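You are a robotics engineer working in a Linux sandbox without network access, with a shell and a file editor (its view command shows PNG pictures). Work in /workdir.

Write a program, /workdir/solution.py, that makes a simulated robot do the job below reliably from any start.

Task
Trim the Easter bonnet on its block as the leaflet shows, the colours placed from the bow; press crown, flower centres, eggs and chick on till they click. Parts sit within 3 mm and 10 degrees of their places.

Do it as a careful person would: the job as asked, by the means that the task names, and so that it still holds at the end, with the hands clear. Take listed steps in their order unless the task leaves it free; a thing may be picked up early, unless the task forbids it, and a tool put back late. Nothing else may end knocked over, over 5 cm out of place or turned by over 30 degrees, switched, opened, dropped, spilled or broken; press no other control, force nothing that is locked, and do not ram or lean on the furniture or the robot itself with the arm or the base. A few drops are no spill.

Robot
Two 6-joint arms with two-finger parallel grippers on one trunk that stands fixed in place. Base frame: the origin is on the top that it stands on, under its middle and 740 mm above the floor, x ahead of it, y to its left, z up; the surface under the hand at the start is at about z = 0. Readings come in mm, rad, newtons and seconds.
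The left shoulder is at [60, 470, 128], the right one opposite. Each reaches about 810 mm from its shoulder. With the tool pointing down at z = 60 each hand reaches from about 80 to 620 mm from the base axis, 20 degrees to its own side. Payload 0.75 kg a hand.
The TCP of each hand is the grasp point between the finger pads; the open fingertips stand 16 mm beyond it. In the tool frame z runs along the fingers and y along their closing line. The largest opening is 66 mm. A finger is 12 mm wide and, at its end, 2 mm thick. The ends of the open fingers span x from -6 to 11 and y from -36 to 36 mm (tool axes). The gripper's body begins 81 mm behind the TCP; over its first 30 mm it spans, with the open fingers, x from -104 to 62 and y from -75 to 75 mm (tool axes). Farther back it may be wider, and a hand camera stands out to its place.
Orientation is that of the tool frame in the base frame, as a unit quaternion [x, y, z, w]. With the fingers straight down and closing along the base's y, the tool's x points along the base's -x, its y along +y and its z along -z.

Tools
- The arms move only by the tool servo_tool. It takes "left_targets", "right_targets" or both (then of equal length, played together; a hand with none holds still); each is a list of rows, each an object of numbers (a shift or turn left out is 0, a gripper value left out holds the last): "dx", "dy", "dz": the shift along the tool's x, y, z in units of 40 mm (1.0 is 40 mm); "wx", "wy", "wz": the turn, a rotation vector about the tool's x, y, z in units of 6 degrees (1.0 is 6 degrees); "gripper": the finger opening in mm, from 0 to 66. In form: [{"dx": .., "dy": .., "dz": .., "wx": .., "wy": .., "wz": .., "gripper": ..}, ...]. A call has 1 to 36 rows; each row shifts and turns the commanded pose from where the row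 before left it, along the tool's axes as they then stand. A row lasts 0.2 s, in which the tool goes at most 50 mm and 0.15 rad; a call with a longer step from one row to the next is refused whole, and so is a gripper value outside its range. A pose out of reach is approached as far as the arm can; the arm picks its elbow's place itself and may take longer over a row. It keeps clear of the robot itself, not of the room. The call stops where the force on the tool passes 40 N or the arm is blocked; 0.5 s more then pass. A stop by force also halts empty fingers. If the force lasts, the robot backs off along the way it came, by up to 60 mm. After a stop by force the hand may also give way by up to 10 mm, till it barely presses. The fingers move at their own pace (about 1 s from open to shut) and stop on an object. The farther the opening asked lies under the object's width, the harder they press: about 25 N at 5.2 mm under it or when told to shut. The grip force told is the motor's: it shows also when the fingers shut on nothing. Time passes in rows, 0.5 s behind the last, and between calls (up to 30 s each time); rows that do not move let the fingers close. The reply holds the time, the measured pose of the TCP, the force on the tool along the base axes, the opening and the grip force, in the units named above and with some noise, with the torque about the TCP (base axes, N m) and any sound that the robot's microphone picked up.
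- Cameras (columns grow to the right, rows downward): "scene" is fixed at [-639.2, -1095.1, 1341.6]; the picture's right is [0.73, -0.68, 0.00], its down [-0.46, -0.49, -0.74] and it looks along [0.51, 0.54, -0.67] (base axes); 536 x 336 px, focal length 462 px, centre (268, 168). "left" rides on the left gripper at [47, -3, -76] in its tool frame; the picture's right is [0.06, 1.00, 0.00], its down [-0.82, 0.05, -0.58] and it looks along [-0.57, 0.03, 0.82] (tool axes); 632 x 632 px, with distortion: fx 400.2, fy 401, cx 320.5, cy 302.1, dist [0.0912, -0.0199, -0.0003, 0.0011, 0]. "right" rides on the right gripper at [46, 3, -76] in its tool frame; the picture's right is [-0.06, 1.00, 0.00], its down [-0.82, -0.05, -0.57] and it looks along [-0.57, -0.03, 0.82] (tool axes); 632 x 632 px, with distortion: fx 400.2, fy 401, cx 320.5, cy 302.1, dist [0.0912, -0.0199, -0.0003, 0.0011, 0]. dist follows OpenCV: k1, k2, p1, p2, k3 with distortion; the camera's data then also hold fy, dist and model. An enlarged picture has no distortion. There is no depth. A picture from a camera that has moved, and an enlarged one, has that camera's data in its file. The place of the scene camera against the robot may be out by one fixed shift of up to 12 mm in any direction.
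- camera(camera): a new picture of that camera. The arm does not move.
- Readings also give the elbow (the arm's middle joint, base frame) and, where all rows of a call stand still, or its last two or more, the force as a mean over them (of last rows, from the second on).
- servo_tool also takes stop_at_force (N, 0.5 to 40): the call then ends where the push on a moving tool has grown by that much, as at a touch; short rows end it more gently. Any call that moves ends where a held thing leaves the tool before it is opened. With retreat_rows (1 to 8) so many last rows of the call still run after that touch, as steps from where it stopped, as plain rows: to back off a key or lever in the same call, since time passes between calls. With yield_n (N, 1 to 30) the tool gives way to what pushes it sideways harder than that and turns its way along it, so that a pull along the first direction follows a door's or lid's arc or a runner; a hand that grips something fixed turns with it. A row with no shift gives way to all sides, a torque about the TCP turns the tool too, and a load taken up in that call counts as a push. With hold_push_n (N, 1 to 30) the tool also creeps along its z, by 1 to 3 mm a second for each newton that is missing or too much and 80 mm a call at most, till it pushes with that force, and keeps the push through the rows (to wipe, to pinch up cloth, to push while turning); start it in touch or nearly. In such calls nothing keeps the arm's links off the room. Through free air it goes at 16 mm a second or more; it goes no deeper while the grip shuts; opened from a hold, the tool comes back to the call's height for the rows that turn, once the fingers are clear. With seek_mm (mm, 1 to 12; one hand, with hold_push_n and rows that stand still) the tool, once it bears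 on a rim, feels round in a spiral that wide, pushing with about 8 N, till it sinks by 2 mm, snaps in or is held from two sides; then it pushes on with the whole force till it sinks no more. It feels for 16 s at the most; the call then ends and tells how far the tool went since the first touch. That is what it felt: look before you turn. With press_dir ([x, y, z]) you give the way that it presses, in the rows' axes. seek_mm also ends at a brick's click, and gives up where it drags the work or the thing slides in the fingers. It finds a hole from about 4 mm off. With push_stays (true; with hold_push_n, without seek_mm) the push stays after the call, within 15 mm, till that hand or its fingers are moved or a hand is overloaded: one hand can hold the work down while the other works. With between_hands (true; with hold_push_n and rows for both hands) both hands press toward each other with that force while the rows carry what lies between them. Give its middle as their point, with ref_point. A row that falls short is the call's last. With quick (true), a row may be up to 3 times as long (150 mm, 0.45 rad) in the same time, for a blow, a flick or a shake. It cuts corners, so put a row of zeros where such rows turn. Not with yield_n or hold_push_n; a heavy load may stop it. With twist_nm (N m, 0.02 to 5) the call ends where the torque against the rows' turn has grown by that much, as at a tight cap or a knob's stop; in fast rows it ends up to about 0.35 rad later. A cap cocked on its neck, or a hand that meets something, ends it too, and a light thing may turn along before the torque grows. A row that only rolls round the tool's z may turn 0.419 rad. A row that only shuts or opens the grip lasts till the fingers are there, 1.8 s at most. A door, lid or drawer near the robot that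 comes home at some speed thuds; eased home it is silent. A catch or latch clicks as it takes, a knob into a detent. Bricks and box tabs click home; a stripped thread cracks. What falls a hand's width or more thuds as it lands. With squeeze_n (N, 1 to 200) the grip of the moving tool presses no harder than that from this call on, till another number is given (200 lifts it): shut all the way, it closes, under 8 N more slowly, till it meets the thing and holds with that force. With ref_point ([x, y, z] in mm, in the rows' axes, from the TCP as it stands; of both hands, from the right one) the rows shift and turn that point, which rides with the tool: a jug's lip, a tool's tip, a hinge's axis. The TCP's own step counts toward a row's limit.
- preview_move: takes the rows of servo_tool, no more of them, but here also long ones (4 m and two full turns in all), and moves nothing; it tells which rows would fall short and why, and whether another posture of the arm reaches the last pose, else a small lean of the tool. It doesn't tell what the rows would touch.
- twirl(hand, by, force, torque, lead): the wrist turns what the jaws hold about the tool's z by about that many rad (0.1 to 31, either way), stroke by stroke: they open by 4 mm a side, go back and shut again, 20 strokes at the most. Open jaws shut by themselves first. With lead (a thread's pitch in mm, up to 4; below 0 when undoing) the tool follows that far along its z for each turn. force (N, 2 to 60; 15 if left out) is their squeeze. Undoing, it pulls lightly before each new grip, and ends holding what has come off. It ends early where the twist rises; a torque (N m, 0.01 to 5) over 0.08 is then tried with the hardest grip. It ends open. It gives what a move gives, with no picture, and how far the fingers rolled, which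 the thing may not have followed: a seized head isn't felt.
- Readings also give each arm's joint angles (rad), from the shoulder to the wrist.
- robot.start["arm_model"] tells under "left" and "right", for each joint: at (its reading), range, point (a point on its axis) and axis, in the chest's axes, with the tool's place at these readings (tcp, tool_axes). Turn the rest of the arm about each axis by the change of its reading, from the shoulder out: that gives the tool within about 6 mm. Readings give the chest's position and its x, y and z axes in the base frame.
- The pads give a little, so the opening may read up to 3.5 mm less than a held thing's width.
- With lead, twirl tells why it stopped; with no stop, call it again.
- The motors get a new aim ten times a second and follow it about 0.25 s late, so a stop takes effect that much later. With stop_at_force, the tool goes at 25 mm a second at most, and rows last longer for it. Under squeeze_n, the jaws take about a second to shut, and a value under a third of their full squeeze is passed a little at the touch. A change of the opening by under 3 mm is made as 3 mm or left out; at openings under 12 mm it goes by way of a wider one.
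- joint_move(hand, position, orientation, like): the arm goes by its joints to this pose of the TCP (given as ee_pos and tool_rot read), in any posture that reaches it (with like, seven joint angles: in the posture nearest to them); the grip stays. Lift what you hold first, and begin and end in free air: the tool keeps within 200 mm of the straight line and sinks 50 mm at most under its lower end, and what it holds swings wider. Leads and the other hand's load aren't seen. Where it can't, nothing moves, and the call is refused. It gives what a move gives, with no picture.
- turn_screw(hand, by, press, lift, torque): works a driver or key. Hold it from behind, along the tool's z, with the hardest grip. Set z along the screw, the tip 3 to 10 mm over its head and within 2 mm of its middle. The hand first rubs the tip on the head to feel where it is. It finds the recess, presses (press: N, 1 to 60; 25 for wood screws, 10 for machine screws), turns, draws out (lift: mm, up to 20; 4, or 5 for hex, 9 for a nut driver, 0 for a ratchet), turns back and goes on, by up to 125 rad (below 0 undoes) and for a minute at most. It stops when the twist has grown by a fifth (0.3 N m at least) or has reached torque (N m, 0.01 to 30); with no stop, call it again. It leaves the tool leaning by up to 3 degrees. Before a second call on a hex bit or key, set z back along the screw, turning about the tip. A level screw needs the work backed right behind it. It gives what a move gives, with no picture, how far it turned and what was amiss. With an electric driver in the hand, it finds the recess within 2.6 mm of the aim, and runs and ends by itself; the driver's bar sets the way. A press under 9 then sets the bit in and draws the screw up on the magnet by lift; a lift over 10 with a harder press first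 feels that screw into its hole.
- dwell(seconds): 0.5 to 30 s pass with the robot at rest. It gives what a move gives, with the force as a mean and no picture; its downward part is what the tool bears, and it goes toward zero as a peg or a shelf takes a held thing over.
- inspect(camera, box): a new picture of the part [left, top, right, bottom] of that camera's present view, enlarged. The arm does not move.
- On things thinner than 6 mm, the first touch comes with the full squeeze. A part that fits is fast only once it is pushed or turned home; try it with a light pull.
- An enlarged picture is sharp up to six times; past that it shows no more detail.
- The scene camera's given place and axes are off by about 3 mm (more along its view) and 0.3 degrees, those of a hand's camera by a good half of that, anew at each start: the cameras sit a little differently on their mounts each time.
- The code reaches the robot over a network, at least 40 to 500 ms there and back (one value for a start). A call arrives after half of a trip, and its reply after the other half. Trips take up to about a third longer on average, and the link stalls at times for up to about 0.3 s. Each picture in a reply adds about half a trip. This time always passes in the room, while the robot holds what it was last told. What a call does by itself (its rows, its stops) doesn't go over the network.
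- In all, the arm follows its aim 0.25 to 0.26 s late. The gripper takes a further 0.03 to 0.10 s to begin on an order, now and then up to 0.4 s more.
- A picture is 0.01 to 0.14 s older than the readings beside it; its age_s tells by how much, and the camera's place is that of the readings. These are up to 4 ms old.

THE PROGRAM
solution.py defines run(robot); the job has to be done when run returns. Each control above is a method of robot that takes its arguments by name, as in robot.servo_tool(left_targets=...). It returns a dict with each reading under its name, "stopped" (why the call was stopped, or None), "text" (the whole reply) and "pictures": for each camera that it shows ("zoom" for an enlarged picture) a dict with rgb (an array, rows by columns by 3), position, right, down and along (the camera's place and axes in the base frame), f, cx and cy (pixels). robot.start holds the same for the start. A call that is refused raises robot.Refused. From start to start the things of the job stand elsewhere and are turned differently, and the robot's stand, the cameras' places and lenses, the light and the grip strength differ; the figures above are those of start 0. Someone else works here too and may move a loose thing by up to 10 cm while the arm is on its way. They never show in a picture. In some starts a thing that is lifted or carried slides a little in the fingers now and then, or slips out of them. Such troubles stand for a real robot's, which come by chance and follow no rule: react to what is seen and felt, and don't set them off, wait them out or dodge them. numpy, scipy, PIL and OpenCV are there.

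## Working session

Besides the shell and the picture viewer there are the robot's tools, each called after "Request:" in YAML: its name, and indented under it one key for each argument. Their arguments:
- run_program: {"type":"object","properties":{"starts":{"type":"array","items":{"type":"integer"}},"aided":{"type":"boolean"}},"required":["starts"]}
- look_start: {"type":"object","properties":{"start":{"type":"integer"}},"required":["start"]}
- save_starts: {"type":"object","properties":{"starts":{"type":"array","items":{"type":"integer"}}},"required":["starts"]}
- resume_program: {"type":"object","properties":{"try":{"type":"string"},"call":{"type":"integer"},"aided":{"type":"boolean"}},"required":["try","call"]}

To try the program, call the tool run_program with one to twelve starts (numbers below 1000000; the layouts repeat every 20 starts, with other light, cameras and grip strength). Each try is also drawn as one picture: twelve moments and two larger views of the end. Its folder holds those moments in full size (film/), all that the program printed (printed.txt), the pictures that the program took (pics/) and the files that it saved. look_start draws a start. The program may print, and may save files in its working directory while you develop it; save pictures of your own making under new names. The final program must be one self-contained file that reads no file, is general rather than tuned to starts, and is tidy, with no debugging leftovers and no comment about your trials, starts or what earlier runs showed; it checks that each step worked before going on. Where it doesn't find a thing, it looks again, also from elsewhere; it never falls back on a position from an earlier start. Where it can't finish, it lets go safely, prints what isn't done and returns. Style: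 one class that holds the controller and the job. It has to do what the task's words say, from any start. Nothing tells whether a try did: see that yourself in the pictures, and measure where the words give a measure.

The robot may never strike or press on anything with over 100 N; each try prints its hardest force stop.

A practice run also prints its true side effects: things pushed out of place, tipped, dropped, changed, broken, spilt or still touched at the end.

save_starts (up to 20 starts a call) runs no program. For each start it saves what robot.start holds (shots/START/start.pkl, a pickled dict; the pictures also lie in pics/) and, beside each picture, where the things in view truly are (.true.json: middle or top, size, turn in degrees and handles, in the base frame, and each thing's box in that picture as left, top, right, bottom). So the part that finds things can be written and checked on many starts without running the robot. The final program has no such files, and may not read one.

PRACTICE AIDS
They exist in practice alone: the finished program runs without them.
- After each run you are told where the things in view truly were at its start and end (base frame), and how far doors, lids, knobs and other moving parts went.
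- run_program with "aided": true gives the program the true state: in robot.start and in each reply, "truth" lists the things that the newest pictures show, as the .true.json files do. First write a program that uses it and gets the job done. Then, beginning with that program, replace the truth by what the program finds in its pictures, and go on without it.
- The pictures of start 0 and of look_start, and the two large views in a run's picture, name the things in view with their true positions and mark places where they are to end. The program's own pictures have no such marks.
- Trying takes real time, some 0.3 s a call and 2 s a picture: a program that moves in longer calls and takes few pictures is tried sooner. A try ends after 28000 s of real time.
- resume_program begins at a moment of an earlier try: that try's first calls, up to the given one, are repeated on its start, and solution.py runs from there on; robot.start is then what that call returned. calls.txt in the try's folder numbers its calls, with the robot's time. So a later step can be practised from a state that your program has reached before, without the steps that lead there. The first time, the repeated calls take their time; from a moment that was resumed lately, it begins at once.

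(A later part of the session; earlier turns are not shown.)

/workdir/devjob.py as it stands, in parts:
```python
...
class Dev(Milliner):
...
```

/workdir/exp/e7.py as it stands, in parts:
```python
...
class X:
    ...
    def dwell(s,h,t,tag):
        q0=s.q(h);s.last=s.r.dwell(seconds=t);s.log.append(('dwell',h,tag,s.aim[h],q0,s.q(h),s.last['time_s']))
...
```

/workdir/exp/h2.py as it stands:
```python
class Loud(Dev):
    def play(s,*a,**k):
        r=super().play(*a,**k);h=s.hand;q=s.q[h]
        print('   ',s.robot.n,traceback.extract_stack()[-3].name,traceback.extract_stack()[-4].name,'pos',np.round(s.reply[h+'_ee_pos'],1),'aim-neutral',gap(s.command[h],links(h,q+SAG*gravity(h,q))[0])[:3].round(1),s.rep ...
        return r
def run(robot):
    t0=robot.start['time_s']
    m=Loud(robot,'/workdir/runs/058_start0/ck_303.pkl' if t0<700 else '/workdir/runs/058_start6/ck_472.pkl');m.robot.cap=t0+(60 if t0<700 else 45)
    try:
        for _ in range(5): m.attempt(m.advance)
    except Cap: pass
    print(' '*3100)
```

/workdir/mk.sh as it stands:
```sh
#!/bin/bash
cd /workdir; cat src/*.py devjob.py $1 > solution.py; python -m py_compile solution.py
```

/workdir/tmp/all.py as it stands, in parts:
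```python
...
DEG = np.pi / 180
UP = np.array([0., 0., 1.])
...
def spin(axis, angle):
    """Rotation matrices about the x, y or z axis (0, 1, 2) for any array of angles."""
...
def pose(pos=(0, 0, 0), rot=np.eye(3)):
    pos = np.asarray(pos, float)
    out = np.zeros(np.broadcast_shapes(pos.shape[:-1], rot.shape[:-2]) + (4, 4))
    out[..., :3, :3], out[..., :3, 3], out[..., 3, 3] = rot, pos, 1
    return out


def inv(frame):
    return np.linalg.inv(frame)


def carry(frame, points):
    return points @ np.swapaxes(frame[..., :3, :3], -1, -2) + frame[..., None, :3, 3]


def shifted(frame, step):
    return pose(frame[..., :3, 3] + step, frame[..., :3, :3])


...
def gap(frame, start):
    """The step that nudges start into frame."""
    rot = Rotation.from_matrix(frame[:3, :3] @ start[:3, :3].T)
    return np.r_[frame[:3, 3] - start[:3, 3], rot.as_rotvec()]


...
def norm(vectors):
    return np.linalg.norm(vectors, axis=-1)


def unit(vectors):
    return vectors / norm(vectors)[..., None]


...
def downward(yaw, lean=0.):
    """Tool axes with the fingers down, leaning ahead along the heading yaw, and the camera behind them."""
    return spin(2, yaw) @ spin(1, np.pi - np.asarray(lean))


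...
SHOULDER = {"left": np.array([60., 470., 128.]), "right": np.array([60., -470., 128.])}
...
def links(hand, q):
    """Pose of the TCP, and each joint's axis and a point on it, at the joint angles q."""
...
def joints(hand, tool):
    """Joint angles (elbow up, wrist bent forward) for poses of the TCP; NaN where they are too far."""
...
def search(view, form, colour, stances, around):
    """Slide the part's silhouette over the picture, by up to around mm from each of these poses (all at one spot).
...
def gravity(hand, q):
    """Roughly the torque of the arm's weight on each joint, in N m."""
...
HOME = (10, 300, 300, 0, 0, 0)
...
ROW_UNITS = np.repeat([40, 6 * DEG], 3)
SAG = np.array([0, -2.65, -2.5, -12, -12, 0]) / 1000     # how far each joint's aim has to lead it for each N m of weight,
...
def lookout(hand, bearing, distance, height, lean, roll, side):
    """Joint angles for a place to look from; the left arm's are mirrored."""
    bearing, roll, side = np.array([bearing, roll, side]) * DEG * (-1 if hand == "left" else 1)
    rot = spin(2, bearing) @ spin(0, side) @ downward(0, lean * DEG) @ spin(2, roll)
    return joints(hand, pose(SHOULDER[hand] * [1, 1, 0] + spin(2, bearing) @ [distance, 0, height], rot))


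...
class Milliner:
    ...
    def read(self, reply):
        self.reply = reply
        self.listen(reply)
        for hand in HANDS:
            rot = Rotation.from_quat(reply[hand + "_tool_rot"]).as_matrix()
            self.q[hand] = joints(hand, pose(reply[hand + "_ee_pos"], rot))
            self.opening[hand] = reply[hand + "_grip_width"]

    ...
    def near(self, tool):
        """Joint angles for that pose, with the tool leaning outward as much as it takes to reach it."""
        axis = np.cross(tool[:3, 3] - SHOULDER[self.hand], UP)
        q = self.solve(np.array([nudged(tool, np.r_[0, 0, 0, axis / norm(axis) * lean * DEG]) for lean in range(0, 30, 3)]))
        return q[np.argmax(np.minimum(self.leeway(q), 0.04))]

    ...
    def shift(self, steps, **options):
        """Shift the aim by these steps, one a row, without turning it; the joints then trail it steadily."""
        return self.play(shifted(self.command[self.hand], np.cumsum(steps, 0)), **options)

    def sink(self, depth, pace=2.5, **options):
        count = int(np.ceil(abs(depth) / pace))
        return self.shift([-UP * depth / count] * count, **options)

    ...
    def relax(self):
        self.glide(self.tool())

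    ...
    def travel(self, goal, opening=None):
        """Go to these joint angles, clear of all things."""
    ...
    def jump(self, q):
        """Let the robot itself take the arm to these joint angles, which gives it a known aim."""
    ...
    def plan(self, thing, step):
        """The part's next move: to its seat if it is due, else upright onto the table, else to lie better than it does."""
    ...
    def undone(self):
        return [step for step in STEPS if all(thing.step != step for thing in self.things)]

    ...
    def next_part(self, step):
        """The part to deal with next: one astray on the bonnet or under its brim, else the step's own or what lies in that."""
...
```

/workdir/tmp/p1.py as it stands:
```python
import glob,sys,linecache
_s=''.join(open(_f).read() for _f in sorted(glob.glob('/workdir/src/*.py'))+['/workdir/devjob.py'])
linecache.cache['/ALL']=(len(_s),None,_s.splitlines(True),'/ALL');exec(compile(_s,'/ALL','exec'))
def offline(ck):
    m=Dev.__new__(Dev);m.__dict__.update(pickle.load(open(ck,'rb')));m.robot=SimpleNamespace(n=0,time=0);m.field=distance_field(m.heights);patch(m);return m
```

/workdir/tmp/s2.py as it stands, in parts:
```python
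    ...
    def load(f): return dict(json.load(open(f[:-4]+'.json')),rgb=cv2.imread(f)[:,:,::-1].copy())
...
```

```bash
cd /workdir; cat > exp/h3.py <<'E'
import re
def run(robot):
    m=Dev(robot);m.hand=h='right';m.jump(lookout(h,*HOME));out=[]
    def rows(tools):
        c=m.command[h];R=[]
        for t in tools:
            s=gap(inv(c)@t,pose());c=t;R.append(dict(zip(("dx","dy","dz","wx","wy","wz"),(s/ROW_UNITS).tolist())))
        return R
    k=0
    for b in (10,100):
      for z in (15,30,70):
        for lean,side in ((-23,0),(0,0),(23,0),(0,20)):
            if b==100 and (z!=15 or side): continue
            line=[]
            for roll in range(-150,151,30):
                rot=spin(2,b*DEG)@spin(0,side*DEG)@downward(0,lean*DEG)@spin(2,roll*DEG)
                P=lambda d:pose(SHOULDER[h]*[1,1,0]+spin(2,b*DEG)@[d,0,z],rot)
                mid=pose(P(300)[:3,3]+UP*100,spin(2,b*DEG)@downward(0,0)@spin(2,roll*DEG/2))
                ds=np.arange(280,80,-6)
                r=robot.preview_move(right_targets=rows([mid]+[P(d) for d in ds]))
                if k<2: print(r['text'][:700],[x for x in r]);k+=1
                f=re.search(r'row (\d+): ([^;]*); short by ([\d.]+)',r['text'])
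                out.append((b,z,lean,side,roll,r['text']))
                line.append('-' if not f else f"{ds[int(f[1])-2]+float(f[3]):.0f}{'b' if 'body' in f[2] else 'j'}")
            print(b,z,lean,side,*line)
    pickle.dump(out,open('out.pkl','wb'))
E
./mk.sh exp/h3.py; python - <<'E'
import json,glob,numpy as np
for s in range(20):
    T={}
    for f in glob.glob(f'/workdir/shots/{s}/pics/*.true.json'):
        d=json.load(open(f)); d=d if isinstance(d,list) else d.get('things',d)
        for t in d:
            c=t.get('centre') or t.get('middle')
            if c is not None and any(w in t['name'] for w in ('flower','egg','leaf','chick','nest','band','bonnet')): T[(t['name'],round(c[0]),round(c[1]))]=c
    o=sorted((round(min(np.hypot(c[0]-60,abs(c[1])-470),999)),k[0]) for k,c in T.items())
    print(s,len(T),o[:3])
E
```

```text
0 15 [(168, 'felt leaf ring'), (182, 'small pink flower'), (200, 'felt leaf ring')]
1 15 [(202, 'felt leaf ring'), (260, 'felt leaf ring'), (265, 'large lilac flower')]
2 15 [(158, 'small white flower'), (201, 'bonnet brim'), (253, 'felt leaf ring')]
3 15 [(265, 'bonnet brim'), (302, 'felt leaf ring'), (371, 'felt chick')]
4 15 [(152, 'felt leaf ring'), (255, 'bonnet brim'), (267, 'blue felt egg')]
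5 15 [(232, 'large pink flower'), (279, 'felt chick'), (293, 'bonnet brim')]
6 15 [(255, 'bonnet brim'), (270, 'felt leaf ring'), (309, 'felt chick')]
7 15 [(184, 'small white flower'), (232, 'felt chick'), (255, 'felt leaf ring')]
8 15 [(243, 'yarn nest'), (270, 'bonnet brim'), (390, 'felt leaf ring')]
9 15 [(205, 'felt leaf ring'), (243, 'small purple flower'), (251, 'bonnet brim')]
10 15 [(184, 'bonnet brim'), (325, 'yarn nest'), (335, 'small purple flower')]
11 15 [(233, 'bonnet brim'), (251, 'felt leaf ring'), (345, 'small white flower')]
12 15 [(204, 'bonnet crown'), (208, 'large lilac flower'), (248, 'felt leaf ring')]
13 15 [(185, 'felt leaf ring'), (261, 'bonnet brim'), (320, 'felt leaf ring')]
14 15 [(232, 'bonnet brim'), (319, 'small pink flower'), (358, 'felt leaf ring')]
15 15 [(274, 'bonnet brim'), (274, 'felt leaf ring'), (303, 'yarn nest')]
16 15 [(223, 'bonnet brim'), (277, 'felt chick'), (308, 'felt leaf ring')]
17 15 [(242, 'felt leaf ring'), (272, 'bonnet brim'), (356, 'felt leaf ring')]
18 15 [(247, 'bonnet brim'), (333, 'felt leaf ring'), (341, 'small white flower')]
19 15 [(183, 'felt leaf ring'), (276, 'large lilac flower'), (289, 'bonnet brim')]
```

Request:
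run_program:
  starts: [0]
  aided: true

```text
start 0: the program ran to its end; ended at 10 s after 166 calls; force stops 0; side effects: none; picture: runs/061_start0/film.png
truly, at the start (base frame, mm): wooden hat block middle [253.0, -26.0, 34.0], turned -89.0 degrees; bonnet brim middle [215.0, 233.0, 13.0], turned -125.0 degrees; lilac hatband middle [407.0, 190.0, 7.0], turned 14.0 degrees; yarn nest middle [429.0, 322.0, 7.0], turned -105.0 degrees; felt leaf ring middle [224.0, -180.0, 6.0], turned 130.0 degrees; large pink flower middle [371.0, -324.0, 9.0], turned 22.0 degrees; small purple flower middle [451.0, -403.0, 9.0], turned 106.0 degrees; felt leaf ring middle [225.0, -437.0, 6.0], turned -174.0 degrees; large lilac flower middle [290.0, -322.0, 9.0], turned -64.0 degrees; small white flower middle [-4.0, -188.0, 9.0], turned 127.0 degrees; felt leaf ring middle [204.0, -331.0, 6.0], turned -59.0 degrees; large purple flower middle [373.0, -243.0, 9.0], turned 76.0 degrees; small pink flower middle [1.0, -298.0, 9.0], turned 127.0 degrees; bonnet crown middle [428.0, 85.0, 26.0], turned -80.0 degrees; felt chick middle [378.0, 415.0, 12.0], turned -18.0 degrees; blue felt egg middle [219.0, -118.0, 12.0], turned 70.0 degrees
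truly, at the end (base frame, mm): wooden hat block middle [253.0, -26.0, 34.0], turned -89.0 degrees; bonnet brim middle [215.0, 233.0, 13.0], turned -125.0 degrees; lilac hatband middle [407.0, 190.0, 7.0], turned 14.0 degrees; yarn nest middle [429.0, 322.0, 7.0], turned -105.0 degrees; felt leaf ring middle [224.0, -180.0, 6.0], turned 130.0 degrees; large pink flower middle [371.0, -324.0, 9.0], turned 22.0 degrees; small purple flower middle [451.0, -403.0, 9.0], turned 106.0 degrees; felt leaf ring middle [225.0, -437.0, 6.0], turned -174.0 degrees; large lilac flower middle [290.0, -322.0, 9.0], turned -64.0 degrees; small white flower middle [-4.0, -188.0, 9.0], turned 127.0 degrees; large purple flower middle [373.0, -243.0, 9.0], turned 76.0 degrees; small pink flower middle [1.0, -298.0, 9.0], turned 127.0 degrees; bonnet crown middle [428.0, 85.0, 26.0], turned -80.0 degrees; felt chick middle [378.0, 415.0, 12.0], turned -18.0 degrees; blue felt egg middle [219.0, -118.0, 12.0], turned 70.0 degrees; flower centre middle [356.0, -182.0, 8.0], turned -20.0 degrees
right hand would fall short: row 27, 28, 29, 30, 31, 32, 33, 34, 35 (row 27: the arm would meet the robot's body; short by 6.0 mm and 0.0 rad; no clear posture reaches the last pose from here) ['stopped', 'text', 'right hand would fall short', 'truth', 'pictures']
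right hand would fall short: row 25, 26, 27, 28, 29, 30, 31, 32, 33, 34, 35 (row 25: the arm would meet the robot's body; short by 8.0 mm and 0.0 rad; no clear posture reaches the last pose from here) ['stopped', 'text', 'right hand would fall short', 'truth', 'pictures']
10 15 -23 0 136b 150b 152b 155b 142b 119b 138b 150b 152b 155b 140b
10 15 0 0 159b 174b 173b 178b 165b 152b 160b 174b 173b 177b 164b
10 15 23 0 256b 213b 221b 219b 193b 202b 198b 211b 219b 222b 251b
10 15 0 20 286j 179b 182b 172b 167b 163b 157b 177b 182b 171b 175b
10 30 -23 0 136b 149b 152b 154b 142b 122b 136b 147b 152b 155b 140b
10 30 0 0 159b 174b 173b 178b 165b 138b 160b 174b 173b 177b 164b
10 30 23 0 243b 210b 217b 215b 193b 201b 195b 209b 216b 215b 240b
10 30 0 20 284j 171b 171b 172b 164b 137b 157b 171b 171b 171b 163b
10 70 -23 0 133b 142b 150b 152b 144b 126b 137b 147b 151b 150b 138b
10 70 0 0 142b 153b 160b 161b 148b 126b 144b 155b 161b 161b 146b
10 70 23 0 169b 181b 181b 186b 164b 134b 164b 182b 181b 185b 183b
10 70 0 20 257j 157b 159b 159b 145b 124b 148b 157b 159b 158b 141b
100 15 -23 0 126b 153b 152b 156b 140b 116b 129b 153b 152b 156b 138b
100 15 0 0 152b 179b 188b 184b 162b 167b 161b 177b 188b 185b 162b
100 15 23 0 254b 215b 221b 218b 194b 203b 197b 210b 220b 221b 242b
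```

```bash
cd /workdir; cat src/40_space.py; tail -3 runs/061_start0/printed.txt | cut -c1-100
```

```text
# ---------------------------------------------------------------- room to move

CELL, CORNER, CELLS = 2.5, np.array([-300., -900.]), (420, 760)
GRID = CORNER + CELL * np.stack(np.meshgrid(*map(np.arange, CELLS), indexing="ij"), -1)
TIERS = np.array([0, 5, 10, 17, 26, 40, 54, 68, 85, 105, 130, 170, 220, 290, 380, 600])
CLUTTER_HEIGHT, SLAT_HEIGHT, FOOT_HEIGHT, RACK_HEIGHT, RACK_PIN_HEIGHT = 68., 40., 32., 10., 17.


def paint(heights, points, height, combine=np.maximum):
    """Raise (or lower) the map to that height within the convex hull of the points."""
    hull = cv2.convexHull(np.float32((points[:, 1::-1] - CORNER[::-1]) / CELL))
    mask = cv2.fillConvexPoly(np.zeros(CELLS, np.uint8), np.int32(hull * 16), 1, shift=4) > 0
    heights[mask] = combine(heights[mask], height)


def smooth(mask, *passes):
    for operation, size in passes:
        mask = cv2.morphologyEx(np.uint8(mask), operation, np.ones(size))
    return mask > 0


def count_colours(views, things):
    """For each cell, in how many pictures it is bare, brown, anything but bare, behind a part, or wood a little higher up."""
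    ground, counts = np.dstack([GRID, np.zeros(CELLS)]), np.zeros((6, *CELLS), np.uint8)
    for view in views:
        sight = ground - view.frame[:3, 3]
        steep = (sight @ view.frame[:3, 2] > 0.6 * norm(sight)) & (view.frame[2, 3] > 0.35 * norm(sight))
        pixels, masked = project(view, ground[steep]), altered(view)
        for thing in things:
            hide(masked, SHAPES[thing.kind], thing.frame, 5)
        plain, labels = labels_at(view, pixels), labels_at(masked, pixels)
        above = labels_at(masked, project(view, ground[steep] + UP * SLAT_HEIGHT / 2))
        counts[:, steep] += [plain == LABEL["table"], labels == LABEL["brown"], ~np.isin(labels, [LABEL["table"], LABEL["dark"]]),
                             labels != plain, above == LABEL["wood"], above != LABEL["dark"]]
    return counts


def chart_room(views, things):
    """Height map of all that isn't a part of the job, by where the pictures show bare table; and the y of the left wall."""
    bare, brown, other, shaded, wood, seen = count_colours(views, things)
    free = smooth((bare > 0.1 * other) | (shaded > 0) & (other == 0), (cv2.MORPH_OPEN, (2, 2)), (cv2.MORPH_CLOSE, (2, 2)))
    slats = smooth((wood > 0.6 * seen) & (wood > 1), (cv2.MORPH_OPEN, (2, 2)), (cv2.MORPH_DILATE, (5, 5)))
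    heights = np.where(free, slats * SLAT_HEIGHT, CLUTTER_HEIGHT)
    strips = smooth((brown > 0.5 * other) & ~free, (cv2.MORPH_OPEN, (4, 4)), (cv2.MORPH_CLOSE, (1, 25)))
    count, blobs = cv2.connectedComponents(np.uint8(strips))
    for k in range(1, count):
        centre, sides, angle = cv2.minAreaRect(np.float32(GRID[blobs == k]))
        if 200 < max(sides) < 330 and 25 < min(sides) < 60 and centre[0] > 350:
            rack = standing([*centre, 0], angle * DEG + np.pi / 2 * (sides[1] > sides[0]))
            corners = np.array([[x, y, 0] for x in (-1, 1) for y in (-1, 1)])
            paint(heights, carry(rack, corners * [310 - max(sides) / 2, 28, 0]), RACK_HEIGHT, np.minimum)
            paint(heights, carry(rack, corners * [149, 19, 0]), RACK_HEIGHT)
            for along in np.arange(-2.5, 3) * 51.6:
                paint(heights, carry(rack, circle(1.5, 0, 8, (along, 0))), RACK_PIN_HEIGHT)
    wall = smooth((heights >= CLUTTER_HEIGHT) & (GRID[..., 0] > 480), (cv2.MORPH_OPEN, (17, 5)))
    foot = np.min(np.where(wall, GRID[..., 0], 750), 0, keepdims=True)
    beyond = GRID[..., 0] - cv2.morphologyEx(foot, cv2.MORPH_OPEN, np.ones((1, 17)))
    heights = np.where(beyond > -12, np.maximum(heights * (beyond < -5), 1.75 * (beyond + 16)), heights)
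    left_wall = GRID[smooth(free, (cv2.MORPH_OPEN, (9, 9)))][:, 1].max()
    heights[GRID[..., 1] > left_wall] = 900
    for shoulder in SHOULDER.values():
        paint(heights, circle(135, 0, at=shoulder), FOOT_HEIGHT, np.minimum)
        paint(heights, circle(62, 0, at=shoulder), 170)
    paint(heights, circle(45, 0), 54)
    paint(heights, circle(22, 0), 900)
    return heights, left_wall


def distance_field(heights):
    """For each tier and cell, how far the nearest thing on the map is; below zero inside of one."""
    field = np.full((len(TIERS), *CELLS), 250, np.float32)
    for k, tier in enumerate(TIERS):
        solid = np.uint8(heights >= max(tier, 1))
        outside, inside = (cv2.distanceTransform(mask, cv2.DIST_L2, 5) for mask in (1 - solid, solid))
        level = np.maximum(CELL * (outside - inside - 0.5 + solid), np.where(solid, tier - heights, 0))
        for j in range(k, len(TIERS)):
            field[j] = np.minimum(field[j], np.hypot(np.maximum(level, 0), TIERS[j] - tier) if j > k else level)
    return field


def posts_of(thing):
    """Upright cylinders (x, y, radius, top, foot) that hold the thing between them and reach down through the table."""
    form = SHAPES[thing.kind]
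    if tilt(thing.frame) > 0.5:
        spine = carry(thing.frame, np.outer([0.3, 0.5, 0.7], UP * form.height))
        return np.array([(x, y, form.radius, levels(thing.kind, thing.frame).max(), -np.inf) for x, y, _ in spine])
    if thing.kind == "brim":
        rows = [(0, 0, 95, SHEET), (0, 0, 23.5, 17.4), (83, 0, 10, 7)]
        rows += [(*solid[-12:, :2].mean(0), 2.5, solid[-1, 2]) for solid in form.solids["darker"]]
    else:
        rows = {"block": [(0, 0, 78, BLOCK_TOP), (0, 0, 21, 67)], "crown": [(0, 0, 27.5, CROWN_TOP), (0, 0, 2.5, CROWN_PIN_TOP)]
                }.get(thing.kind, [(0, 0, form.radius, form.height)])
    rows = np.array(rows, float)
    tops = carry(thing.frame, rows[:, [0, 1, 3]])
    return np.c_[tops[:, :2], rows[:, 2], tops[:, 2] + rows[:, 2] * np.sin(tilt(thing.frame)), np.full(len(rows), -np.inf)]


def cell_of(points):
    return tuple(np.moveaxis(np.clip(np.rint((points[..., :2] - CORNER) / CELL).astype(int), 0, np.array(CELLS) - 1), -1, 0))


def hand_balls(opening):
    """Balls (x, y, z, radius) in the tool frame that cover the hand, with more to spare the farther back they are."""
    balls = [(0, 0, -130, 50), (0, 0, -200, 55), (-102, 0, -102, 9), (-80, 0, -119, 26)]
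    for side in (-1, 1):
        for back in (0, 5, 11, 19, 30, 44):
            section = finger_section(back) + [0, opening / 2, 0]
            points = [*section[1::2], section[1::2].mean(0), *(section[::2] if back < 10 else [])]
            balls += [(x, side * y, z, 0.08 * back) for x, y, z in points]
        balls += [(x, side * (opening / 2 + 20), -52, 18) for x in (-16, 18)]
        balls += [(0, side * 55, -92, 32), (0, side * 18, -92, 32)]
        balls += [(x, side * 10, z, 8) for x, z in ((42, -74), (60, -74), (60, -90))]
        balls += [(x, side * 28, z, 9) for x, z in ((-60, -102), (-81, -102), (-102, -102), (-102, -136))]
    return np.array(balls)


def clearance(room, points, radii=0.):
    """How far sets of balls stay off the things on the map and the posts."""
    row, column = cell_of(points)
    level = np.interp(points[..., 2], TIERS[:-1], np.arange(len(TIERS) - 1))
    below, above = (room.field[level.astype(int) + k, row, column] for k in (0, 1))
    free = below + (above - below) * (level % 1)
    low, high = points.reshape(-1, 3).min(0) - 60, points.reshape(-1, 3).max(0) + 60
    for x, y, radius, top, foot in room.posts:
        if low[0] - radius < x < high[0] + radius and low[1] - radius < y < high[1] + radius and top > low[2]:
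            out = np.hypot(points[..., 0] - x, points[..., 1] - y) - radius
            up = np.maximum(points[..., 2] - top, foot - points[..., 2])
            free = np.minimum(free, np.where((out > 0) & (up > 0), np.hypot(out, up), np.maximum(out, up)))
    return np.min(free - radii, -1)


def leeway_in(room, tools, balls):
    """How far the balls on a tool at these poses stay off all things and the table, which fingertips may come near."""
    if len(tools) > 1000:
        return np.concatenate([leeway_in(room, tools[k:k + 1000], balls) for k in range(0, len(tools), 1000)])
    points = carry(tools, balls[:, :3])
    return np.minimum(clearance(room, points, balls[:, 3]), np.min(points[..., 2] - balls[:, 3] + 5 * (balls[:, 3] < 3), -1))


100 15 -23 0 126b 153b 152b 156b 140b 116b 129b 153b 152b 156b 138b
100 15 0 0 152b 179b 188b 184b 162b 167b 161b 177b 188b 185b 162b
100 15 23 0 254b 215b 221b 218b 194b 203b 197b 210b 220b 221b 242b
```

```bash
cd /workdir; cat > tmp/g4.py <<'E'
import pickle,re
exec(open('/workdir/tmp/p1.py').read())
from scipy.optimize import least_squares
D=[];ds=np.arange(280,80,-6);h='right'
for b,z,lean,side,roll,text in pickle.load(open('/workdir/runs/061_start0/out.pkl','rb')):
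    f=re.search(r'row (\d+): ([^;]*); short by ([\d.]+)',text)
    if f and 'body' in f[2]:
        d=ds[int(f[1])-2]+float(f[3]);rot=spin(2,b*DEG)@spin(0,side*DEG)@downward(0,lean*DEG)@spin(2,roll*DEG)
        D.append((b,z,lean,side,roll,pose(spin(2,b*DEG)@[d,0,z],rot)))
T=np.array([d[-1] for d in D])
def cl(p,T):
    pts=np.array([[p[0],p[1],p[2]],[p[0],-p[1],p[2]],[p[3],0,p[4]]]);P=carry(T,pts)
    return (norm(P[...,:2])-np.interp(P[...,2],[p[5],p[6]],[p[7],p[8]])-[0,0,p[9]]).min(-1)
best=None
rng=np.random.default_rng(0)
for k in range(60):
    p0=np.array([0,70,-70,-100,-100,50,110,130,90,0])+rng.normal(size=10)*15
    r=least_squares(lambda p:cl(p,T),p0,loss='soft_l1',f_scale=3)
    if best is None or r.cost<best.cost: best=r
print(best.x.round(),best.cost);c=cl(best.x,T);print(c.std(),c.min(),c.max())
for i in range(0,len(D)):
    if abs(c[i])>7: print(D[i][:5],round(c[i]))
E
python tmp/g4.py
```

```text
[   1.   33.  -65. -239. -223.   40.  123.  173.  132.   -8.] 1866.8227806402851
7.825686485458417 -18.79818608019839 29.722678810317035
(10, 15, -23, 0, 0) -8
(10, 15, 0, 0, -150) -7
(10, 15, 0, 0, -90) -13
(10, 15, 0, 0, 30) -7
(10, 15, 0, 0, 60) -7
(10, 15, 0, 0, 90) -13
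(10, 15, 23, 0, 0) 23
(10, 15, 23, 0, 120) 10
(10, 15, 0, 20, -60) -9
(10, 15, 0, 20, 0) 10
(10, 15, 0, 20, 30) -12
(10, 15, 0, 20, 120) -9
(10, 15, 0, 20, 150) 9
(10, 30, -23, 0, -60) 11
(10, 30, -23, 0, -30) 9
(10, 30, -23, 0, 120) 12
(10, 30, 23, 0, -60) 10
(10, 30, 23, 0, 0) 30
(10, 30, 23, 0, 120) 11
(10, 30, 0, 20, -90) -8
(10, 30, 0, 20, 0) -7
(10, 30, 0, 20, 90) -8
(10, 70, -23, 0, -120) 11
(10, 70, -23, 0, -90) 13
(10, 70, -23, 0, -60) 20
(10, 70, -23, 0, -30) 24
(10, 70, -23, 0, 0) 22
(10, 70, -23, 0, 30) 18
(10, 70, -23, 0, 60) 15
(10, 70, -23, 0, 90) 14
(10, 70, -23, 0, 120) 18
(10, 70, 23, 0, -90) -9
(10, 70, 23, 0, 0) -19
(10, 70, 23, 0, 90) -9
(10, 70, 23, 0, 150) 14
(10, 70, 0, 20, 0) -8
(10, 70, 0, 20, 30) 7
(100, 15, -23, 0, -150) -13
(100, 15, -23, 0, 0) -11
(100, 15, -23, 0, 30) -11
(100, 15, 0, 0, -150) -14
(100, 15, 0, 0, 0) 16
(100, 15, 23, 0, 0) 24
(100, 15, 23, 0, 120) 9
```

Request:
resume_program:
  try: "058_start6"
  call: 472
  aided: true

```text
start 6: the program crashed; ended at 906 s after 0 calls; force stops 0; side effects: none; picture: runs/062_start6/film.png
truly, at the start (base frame, mm): wooden hat block middle [349.0, 139.0, 34.0], turned -91.0 degrees; bonnet brim middle [287.0, 353.0, 13.0], turned -82.0 degrees; lilac hatband middle [465.0, 303.0, 7.0], turned -100.0 degrees; yarn nest middle [463.0, 429.0, 7.0], turned -148.0 degrees; felt leaf ring middle [107.0, -204.0, 6.0], turned 101.0 degrees; large pink flower middle [275.0, -89.0, 9.0], turned -86.0 degrees; small purple flower middle [352.0, -124.0, 9.0], turned -12.0 degrees; felt leaf ring middle [184.0, -49.0, 6.0], turned 91.0 degrees; large lilac flower middle [197.0, -145.0, 9.0], turned -41.0 degrees; small white flower middle [425.0, 17.0, 9.0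], turned -60.0 degrees; felt leaf ring middle [214.0, 72.0, 6.0], turned -89.0 degrees; large purple flower middle [340.0, -8.0, 9.0], turned -47.0 degrees; small pink flower middle [423.0, -81.0, 9.0], turned 56.0 degrees; bonnet crown middle [487.0, 210.0, 26.0], turned -91.0 degrees; felt chick middle [358.0, 551.0, 12.0], turned -15.0 degrees; flower centre middle [482.0, -3.0, 18.0], turned 111.0 degrees
truly, at the end (base frame, mm): wooden hat block middle [349.0, 139.0, 34.0], turned -91.0 degrees; bonnet brim middle [348.0, 140.0, 53.0], turned -76.0 degrees; lilac hatband middle [348.0, 140.0, 50.0], turned -102.0 degrees; yarn nest middle [463.0, 429.0, 7.0], turned -148.0 degrees; felt leaf ring middle [289.0, 168.0, 49.0], turned 44.0 degrees; large pink flower middle [353.0, 74.0, 55.0], turned -106.0 degrees; small purple flower middle [353.0, 75.0, 58.0], turned -76.0 degrees; felt leaf ring middle [403.0, 177.0, 49.0], turned 104.0 degrees; large lilac flower middle [403.0, 177.0, 55.0], turned -105.0 degrees; small white flower middle [403.0, 177.0, 58.0], turned -137.0 degrees; felt leaf ring middle [353.0, 74.0, 49.0], turned -75.0 degrees; large purple flower middle [289.0, 168.0, 55.0], turned 14.0 degrees; small pink flower middle [423.0, -81.0, 9.0], turned 56.0 degrees; bonnet crown middle [348.0, 140.0, 69.0], turned -94.0 degrees; felt chick middle [358.0, 551.0, 12.0], turned -15.0 degrees; flower centre middle [482.0, -3.0, 18.0], turned 111.0 degrees
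Traceback (most recent call last):
  File "solution.py", line 2083, in run
    m=Dev(robot);m.hand=h='right';m.jump(lookout(h,*HOME));out=[]
  File "solution.py", line 2055, in __init__
    else: super().__init__(c)
          ~~~~~~~~~~~~~~~~^^^
  File "solution.py", line 1124, in __init__
    self.given_mounts[hand] = inv(links(hand, self.q[hand])[0]) @ given_frame(robot.start["pictures"][hand])
                                                                              ~~~~~~~~~~~~~~~~~~~~~~~^^^^^^
KeyError: 'right'
```

```bash
cd /workdir; grep -v "^ *$" runs/062_start6/printed.txt | sed 's/  */ /g' | cut -c1-170
```

```text
Traceback (most recent call last):
 File "solution.py", line 2083, in run
 m=Dev(robot);m.hand=h='right';m.jump(lookout(h,*HOME));out=[]
 File "solution.py", line 2055, in __init__
 else: super().__init__(c)
 ~~~~~~~~~~~~~~~~^^^
 File "solution.py", line 1124, in __init__
 self.given_mounts[hand] = inv(links(hand, self.q[hand])[0]) @ given_frame(robot.start["pictures"][hand])
 ~~~~~~~~~~~~~~~~~~~~~~~^^^^^^
KeyError: 'right'
```

```bash
cd /workdir; ./mk.sh exp/h2.py
```

```text
(no output)
```

Request:
resume_program:
  try: "058_start6"
  call: 472
  aided: true

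```text
start 6: the program ran to its end; ended at 952 s after 22 calls; force stops 0; side effects: hat small is still touched; picture: runs/063_start6/film.png
truly, at the start (base frame, mm): wooden hat block middle [349.0, 139.0, 34.0], turned -91.0 degrees; bonnet brim middle [287.0, 353.0, 13.0], turned -82.0 degrees; lilac hatband middle [465.0, 303.0, 7.0], turned -100.0 degrees; yarn nest middle [463.0, 429.0, 7.0], turned -148.0 degrees; felt leaf ring middle [107.0, -204.0, 6.0], turned 101.0 degrees; large pink flower middle [275.0, -89.0, 9.0], turned -86.0 degrees; small purple flower middle [352.0, -124.0, 9.0], turned -12.0 degrees; felt leaf ring middle [184.0, -49.0, 6.0], turned 91.0 degrees; large lilac flower middle [197.0, -145.0, 9.0], turned -41.0 degrees; small white flower middle [425.0, 17.0, 9.0], turned -60.0 degrees; felt leaf ring middle [214.0, 72.0, 6.0], turned -89.0 degrees; large purple flower middle [340.0, -8.0, 9.0], turned -47.0 degrees; small pink flower middle [423.0, -81.0, 9.0], turned 56.0 degrees; bonnet crown middle [487.0, 210.0, 26.0], turned -91.0 degrees; felt chick middle [358.0, 551.0, 12.0], turned -15.0 degrees; flower centre middle [482.0, -3.0, 18.0], turned 111.0 degrees
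truly, at the end (base frame, mm): wooden hat block middle [349.0, 139.0, 34.0], turned -91.0 degrees; bonnet brim middle [348.0, 140.0, 53.0], turned -76.0 degrees; lilac hatband middle [348.0, 140.0, 50.0], turned -102.0 degrees; yarn nest middle [463.0, 429.0, 7.0], turned -148.0 degrees; felt leaf ring middle [289.0, 168.0, 49.0], turned 44.0 degrees; large pink flower middle [353.0, 74.0, 55.0], turned -106.0 degrees; small purple flower middle [353.0, 75.0, 58.0], turned -76.0 degrees; felt leaf ring middle [403.0, 177.0, 49.0], turned 104.0 degrees; large lilac flower middle [403.0, 177.0, 55.0], turned -105.0 degrees; small white flower middle [403.0, 177.0, 58.0], turned -137.0 degrees; felt leaf ring middle [353.0, 74.0, 49.0], turned -75.0 degrees; large purple flower middle [289.0, 168.0, 55.0], turned 14.0 degrees; small pink flower middle [288.0, 168.0, 82.0], turned 104.0 degrees; bonnet crown middle [348.0, 140.0, 69.0], turned -94.0 degrees; felt chick middle [358.0, 551.0, 12.0], turned -15.0 degrees; flower centre middle [482.0, -3.0, 18.0], turned 111.0 degrees
```

```bash
cd /workdir; grep -v "^ *$" runs/063_start6/printed.txt | sed 's/  */ /g' | cut -c1-170
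```

```text
[472 0s l] in_place small [ 134.58 -250.84 -46.58 -0.08 -0.64 12. ]
[472 0s l] move (('small', 'pink'), 320) ('small', 'pink') 6.07 left True 23.0 0.13 [419.9 -78.66 12.16] 0.75
 473 travel pick pos [408.6 -82.6 82.4] aim-neutral [0.5 0.3 0.4] [2.3, -2.7, 0.0] 40.9 q [ 1.06 0.93 0. 0.62 -0.17 1.19 -2.67]
[474 915s l] refit small 0.96 0.97 [ 1.78 1.32 -1.9 -0.19 0.38 -0. ] 0.99 0
 475 glide settle pos [410.1 -81.2 53.8] aim-neutral [ 1. 0.3 -1.2] [-4.8, 7.3, -1.5] 40.9 q [ 1.05 0.94 0. 0.71 -0.16 1.1 -2.66]
 476 settle pick pos [409.1 -80. 36.3] aim-neutral [1.1 0.8 1.2] [4.8, -6.6, 0.3] 40.9 q [ 1.05 0.94 0. 0.76 -0.17 1.05 -2.66]
 477 settle pick pos [412.8 -82.5 50.7] aim-neutral [-0.7 2.4 -9.2] [2.7, -4.3, 1.4] 40.9 q [ 1.04 0.94 0. 0.72 -0.16 1.08 -2.67]
 478 settle pick pos [410. -77.8 31.3] aim-neutral [ 0.5 -0.1 3.3] [6.0, -10.5, -0.5] 40.9 q [ 1.04 0.94 0. 0.78 -0.17 1.04 -2.66]
 479 settle pick pos [412.6 -82. 49. ] aim-neutral [-0.7 1.2 -6.4] [3.1, -4.9, 2.5] 40.9 q [ 1.04 0.94 0. 0.73 -0.17 1.07 -2.66]
 480 settle pick pos [411.2 -79.7 37.9] aim-neutral [-0.7 0.4 -1.1] [2.3, -3.7, 0.1] 40.9 q [ 1.05 0.94 0. 0.76 -0.17 1.05 -2.66]
 481 settle pick pos [409.6 -79.9 38. ] aim-neutral [ 0.9 -0.2 1.9] [3.2, -4.5, -1.6] 40.9 q [ 1.05 0.94 0. 0.76 -0.17 1.05 -2.66]
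 482 settle pick pos [411.1 -82.3 50.4] aim-neutral [ 0.9 1.2 -7.8] [-3.8, 7.2, 0.4] 40.9 q [ 1.05 0.93 0. 0.73 -0.17 1.08 -2.66]
 483 settle pick pos [412.1 -81.8 43.4] aim-neutral [-0.2 2.3 -7.8] [3.9, -4.0, 0.8] 40.9 q [ 1.05 0.94 0. 0.75 -0.17 1.05 -2.66]
[483 935s l] settled 6 [ 0. 1.73 -8.79]
[484 935s l] refit small 0.96 0.97 [-0.18 0.1 -0.32 0.08 0.09 0.01] 0.99 0
 485 sink lower pos [411.3 -81. 30.7] aim-neutral [ 0.3 1.9 -7.7] [1.2, -1.5, 1.6] 40.9 q [ 1.05 0.94 0. 0.79 -0.17 1.01 -2.65]
 486 glide relax pos [411.2 -80.8 27.4] aim-neutral [ 0.1 -0.1 3.3] [6.2, -11.6, -0.6] 40.9 q [ 1.05 0.94 0. 0.8 -0.17 1. -2.65]
[487 939s l] refit small 0.96 0.97 [-0.05 0.02 0.3 0.02 0.1 -0.08] 0.99 0
 488 grip pick pos [410.4 -79.4 27.7] aim-neutral [ 0.9 -1.5 3.1] [-2.7, 4.9, 0.7] 31.9 q [ 1.05 0.94 0. 0.8 -0.17 1.01 -2.65]
[488 940s l] gripped small -0.01 31.9 20.6 [-0.62 1.27 -2.97]
 489 rise pick pos [410.9 -79.4 63.1] aim-neutral [-0.4 -0.2 -5.4] [-6.0, 9.6, -1.7] 31.9 q [ 1.05 0.9 0. 0.75 -0.17 1.08 -2.67]
[490 942s l] hold 0.98 0.96 [ 0.87 0.29 -0.29 -0.76 0.13 -0.47] 31.9
 491 travel slip_on pos [230.4 150.3 109.9] aim-neutral [-1.3 -2.3 0.9] [-0.6, -0.5, -1.0] 31.9 q [ 1.29 0.06 0. 1.96 -0.43 1.12 -1.46]
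[492 948s l] hold 0.98 0.95 [-0.08 -0.03 0. 0.02 0.03 0.05] 31.9
[492 948s l] bonnet 0.95 59.0 [ 0.52 -1.26 -0.26 0.09 0.15 0.17] 40.78
 493 travel slip_on pos [271.2 160.2 108.7] aim-neutral [ 0.5 -0.8 -0.8] [-0.7, 2.1, -0.6] 31.9 q [ 1.17 0.07 0. 1.95 -0.43 1.07 -1.57]
 494 glide slip_on pos [271.5 160.6 97.7] aim-neutral [ 0.1 -1.1 0.3] [-0.3, 1.0, 0.7] 31.9 q [ 1.17 0.09 0. 1.96 -0.44 1.05 -1.55]
```

```bash
cd /workdir; cat > exp/h4.py <<'E'
def run(robot):
    m=Dev(robot,'/workdir/runs/058_start6/ck_472.pkl');h=m.hand
    step=m.undone()[0];th=m.next_part(step);mv=m.plan(th,step)
    def watch(tag,n=7):
        t0=m.reply['time_s'];o=[]
        neutral=lambda q:gap(m.command[h],links(h,q+SAG*gravity(h,q))[0])[2]
        o.append(f"0:{neutral(m.q[h]):.1f}")
        for _ in range(n):
            r=robot.camera(camera=h) if False else robot.dwell(seconds=0.5);m.read(r);o.append(f"{r['time_s']-t0:.1f}:{neutral(m.q[h]):.1f}")
        print(tag,round(m.reply[h+'_ee_pos'][2],1),*o,((joints(h,m.command[h])-m.q[h]-SAG*gravity(h,m.q[h]))*1000).round())
    for back in (0,40,80):
        tool=shifted(mv.tool,UP*45-unit((mv.tool[:3,3]-SHOULDER[h])*[1,1,0])*back)
        m.travel(m.near(tool));watch('travel');print(m.q[h])
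        m.sink(11);watch('sink');m.sink(-11,11);watch('up fast');m.shift(np.outer([0.3,0.25,0.2,0.15,0.1],-UP*11));watch('down');m.sink(-11,1);watch('up slow');m.sink(11,1);watch('down slow');m.relax();watch('relax')
    print(' '*3100)
E
./mk.sh exp/h4.py
```

```text
(no output)
```

Request:
resume_program:
  try: "058_start6"
  call: 472
  aided: true

```text
start 6: the program ran to its end; ended at 1107 s after 168 calls; force stops 0; side effects: none; picture: runs/064_start6/film.png
truly, at the start (base frame, mm): wooden hat block middle [349.0, 139.0, 34.0], turned -91.0 degrees; bonnet brim middle [287.0, 353.0, 13.0], turned -82.0 degrees; lilac hatband middle [465.0, 303.0, 7.0], turned -100.0 degrees; yarn nest middle [463.0, 429.0, 7.0], turned -148.0 degrees; felt leaf ring middle [107.0, -204.0, 6.0], turned 101.0 degrees; large pink flower middle [275.0, -89.0, 9.0], turned -86.0 degrees; small purple flower middle [352.0, -124.0, 9.0], turned -12.0 degrees; felt leaf ring middle [184.0, -49.0, 6.0], turned 91.0 degrees; large lilac flower middle [197.0, -145.0, 9.0], turned -41.0 degrees; small white flower middle [425.0, 17.0, 9.0], turned -60.0 degrees; felt leaf ring middle [214.0, 72.0, 6.0], turned -89.0 degrees; large purple flower middle [340.0, -8.0, 9.0], turned -47.0 degrees; small pink flower middle [423.0, -81.0, 9.0], turned 56.0 degrees; bonnet crown middle [487.0, 210.0, 26.0], turned -91.0 degrees; felt chick middle [358.0, 551.0, 12.0], turned -15.0 degrees; flower centre middle [482.0, -3.0, 18.0], turned 111.0 degrees
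truly, at the end (base frame, mm): wooden hat block middle [349.0, 139.0, 34.0], turned -91.0 degrees; bonnet brim middle [348.0, 140.0, 53.0], turned -76.0 degrees; lilac hatband middle [348.0, 140.0, 50.0], turned -102.0 degrees; yarn nest middle [463.0, 429.0, 7.0], turned -148.0 degrees; felt leaf ring middle [289.0, 168.0, 49.0], turned 44.0 degrees; large pink flower middle [353.0, 74.0, 55.0], turned -106.0 degrees; small purple flower middle [353.0, 75.0, 58.0], turned -76.0 degrees; felt leaf ring middle [403.0, 177.0, 49.0], turned 104.0 degrees; large lilac flower middle [403.0, 177.0, 55.0], turned -105.0 degrees; small white flower middle [403.0, 177.0, 58.0], turned -137.0 degrees; felt leaf ring middle [353.0, 74.0, 49.0], turned -75.0 degrees; large purple flower middle [289.0, 168.0, 55.0], turned 14.0 degrees; small pink flower middle [423.0, -81.0, 9.0], turned 56.0 degrees; bonnet crown middle [348.0, 140.0, 69.0], turned -94.0 degrees; flower centre middle [482.0, -3.0, 18.0], turned 111.0 degrees; blue felt egg middle [383.0, -227.0, 12.0], turned 148.0 degrees
```

```bash
cd /workdir; grep -v "^ *$" runs/064_start6/printed.txt | sed 's/  */ /g' | cut -c1-170
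```

```text
travel 77.2 0:1.7 1.0:1.6 2.1:1.4 3.2:1.3 4.2:1.0 5.3:0.9 6.4:0.8 7.4:0.6 [ 2. 6. -15. -3. 11. 0.]
[-1.06 0.93 0.63 0.17 1.18 2.67]
sink 70.0 0:-3.7 1.0:-3.6 2.1:-3.5 3.1:-3.5 4.2:-3.3 5.3:-3.3 6.3:-3.2 7.4:-3.2 [ 3. 4. 2. -4. 0. -5.]
up fast 75.3 0:3.9 1.0:3.4 2.1:3.3 3.2:3.1 4.2:2.9 5.3:2.9 6.3:2.7 7.4:2.5 [ 2. 5. -19. -3. 13. 1.]
down 70.2 0:-3.4 1.0:-3.4 2.1:-3.4 3.1:-3.4 4.2:-3.4 5.3:-3.4 6.3:-3.5 7.4:-3.5 [ 1. 7. -4. 1. 8. -7.]
up slow 74.9 0:5.5 1.1:5.1 2.2:4.8 3.2:4.4 4.3:4.0 5.3:3.7 6.4:3.2 7.4:2.9 [ 1. 8. -26. -3. 17. 1.]
down slow 68.9 0:-2.1 1.1:-2.1 2.1:-2.1 3.2:-2.1 4.3:-2.1 5.3:-2.1 6.4:-2.1 7.4:-2.1 [ 0. 11. -17. 0. 16. -6.]
relax 67.2 0:2.1 1.1:2.1 2.1:2.0 3.2:1.9 4.2:1.9 5.3:1.8 6.3:1.7 7.4:1.6 [ 0. -1. -4. -5. 7. -0.]
travel 76.0 0:3.4 1.1:3.1 2.1:2.8 3.2:2.6 4.2:2.3 5.3:2.1 6.4:1.9 7.4:1.7 [-1. -1. -4. -1. 7. -6.]
[-1.06 0.72 1.04 0.19 1. 2.63]
sink 70.3 0:-4.6 1.0:-4.4 2.1:-4.2 3.2:-4.0 4.2:-3.9 5.3:-3.8 6.3:-3.7 7.4:-3.6 [ -1. 7. -2. 0. 3. -11.]
up fast 74.2 0:6.1 1.1:5.7 2.2:5.4 3.2:5.0 4.3:4.8 5.3:4.5 6.4:4.0 7.4:3.6 [ -1. 2. -15. -2. 8. -5.]
down 71.3 0:-5.7 1.1:-5.3 2.2:-5.2 3.2:-5.0 4.3:-4.9 5.3:-4.8 6.4:-4.7 7.4:-4.6 [ -1. 9. -3. 2. 3. -11.]
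up slow 77.2 0:2.9 1.1:2.6 2.1:2.2 3.2:1.9 4.2:1.5 5.3:1.0 6.4:0.7 7.4:0.5 [ -1. 4. -10. -2. 6. -3.]
down slow 74.5 0:-9.6 1.1:-9.3 2.2:-9.1 3.3:-8.9 4.3:-8.6 5.4:-8.3 6.5:-8.1 7.5:-7.9 [-0. 10. 4. -0. 2. -7.]
relax 74.7 0:0.0 1.1:0.0 2.1:-0.1 3.2:-0.1 4.2:-0.1 5.3:-0.1 6.3:-0.1 7.4:-0.2 [-1. 1. -0. -0. -2. -3.]
travel 78.8 0:-0.5 1.1:-0.6 2.1:-0.7 3.2:-0.9 4.2:-1.0 5.3:-1.1 6.3:-1.2 7.4:-1.2 [ -1. 8. -13. -2. 12. -6.]
[-1.06 0.56 1.32 0.21 0.88 2.59]
sink 75.4 0:-11.1 1.0:-10.8 2.1:-10.3 3.1:-10.0 4.2:-9.6 5.3:-9.3 6.3:-9.0 7.4:-8.8 [-0. 15. -1. -0. 6. -7.]
up fast 76.5 0:3.6 1.0:3.3 2.1:3.0 3.2:2.7 4.2:2.4 5.3:1.7 6.3:1.5 7.4:1.2 [ -1. 4. -11. 1. 6. -0.]
down 75.3 0:-10.3 1.0:-10.0 2.1:-9.7 3.1:-9.5 4.2:-9.1 5.2:-9.1 6.3:-8.9 7.4:-8.7 [-1. 15. -1. 2. 4. -8.]
up slow 78.5 0:0.4 1.1:0.2 2.1:0.0 3.2:-0.2 4.3:-0.4 5.3:-0.5 6.4:-0.7 7.4:-0.9 [-1. 4. -5. -1. 8. -1.]
down slow 74.6 0:-10.2 1.1:-9.6 2.2:-9.3 3.2:-8.8 4.3:-8.6 5.3:-8.4 6.4:-8.3 7.4:-8.0 [-0. 13. 0. 1. 5. -7.]
relax 74.3 0:0.6 1.1:0.6 2.1:0.6 3.2:0.5 4.2:0.5 5.3:0.4 6.4:0.4 7.4:0.3 [ 0. 1. -3. -4. 2. 0.]
```

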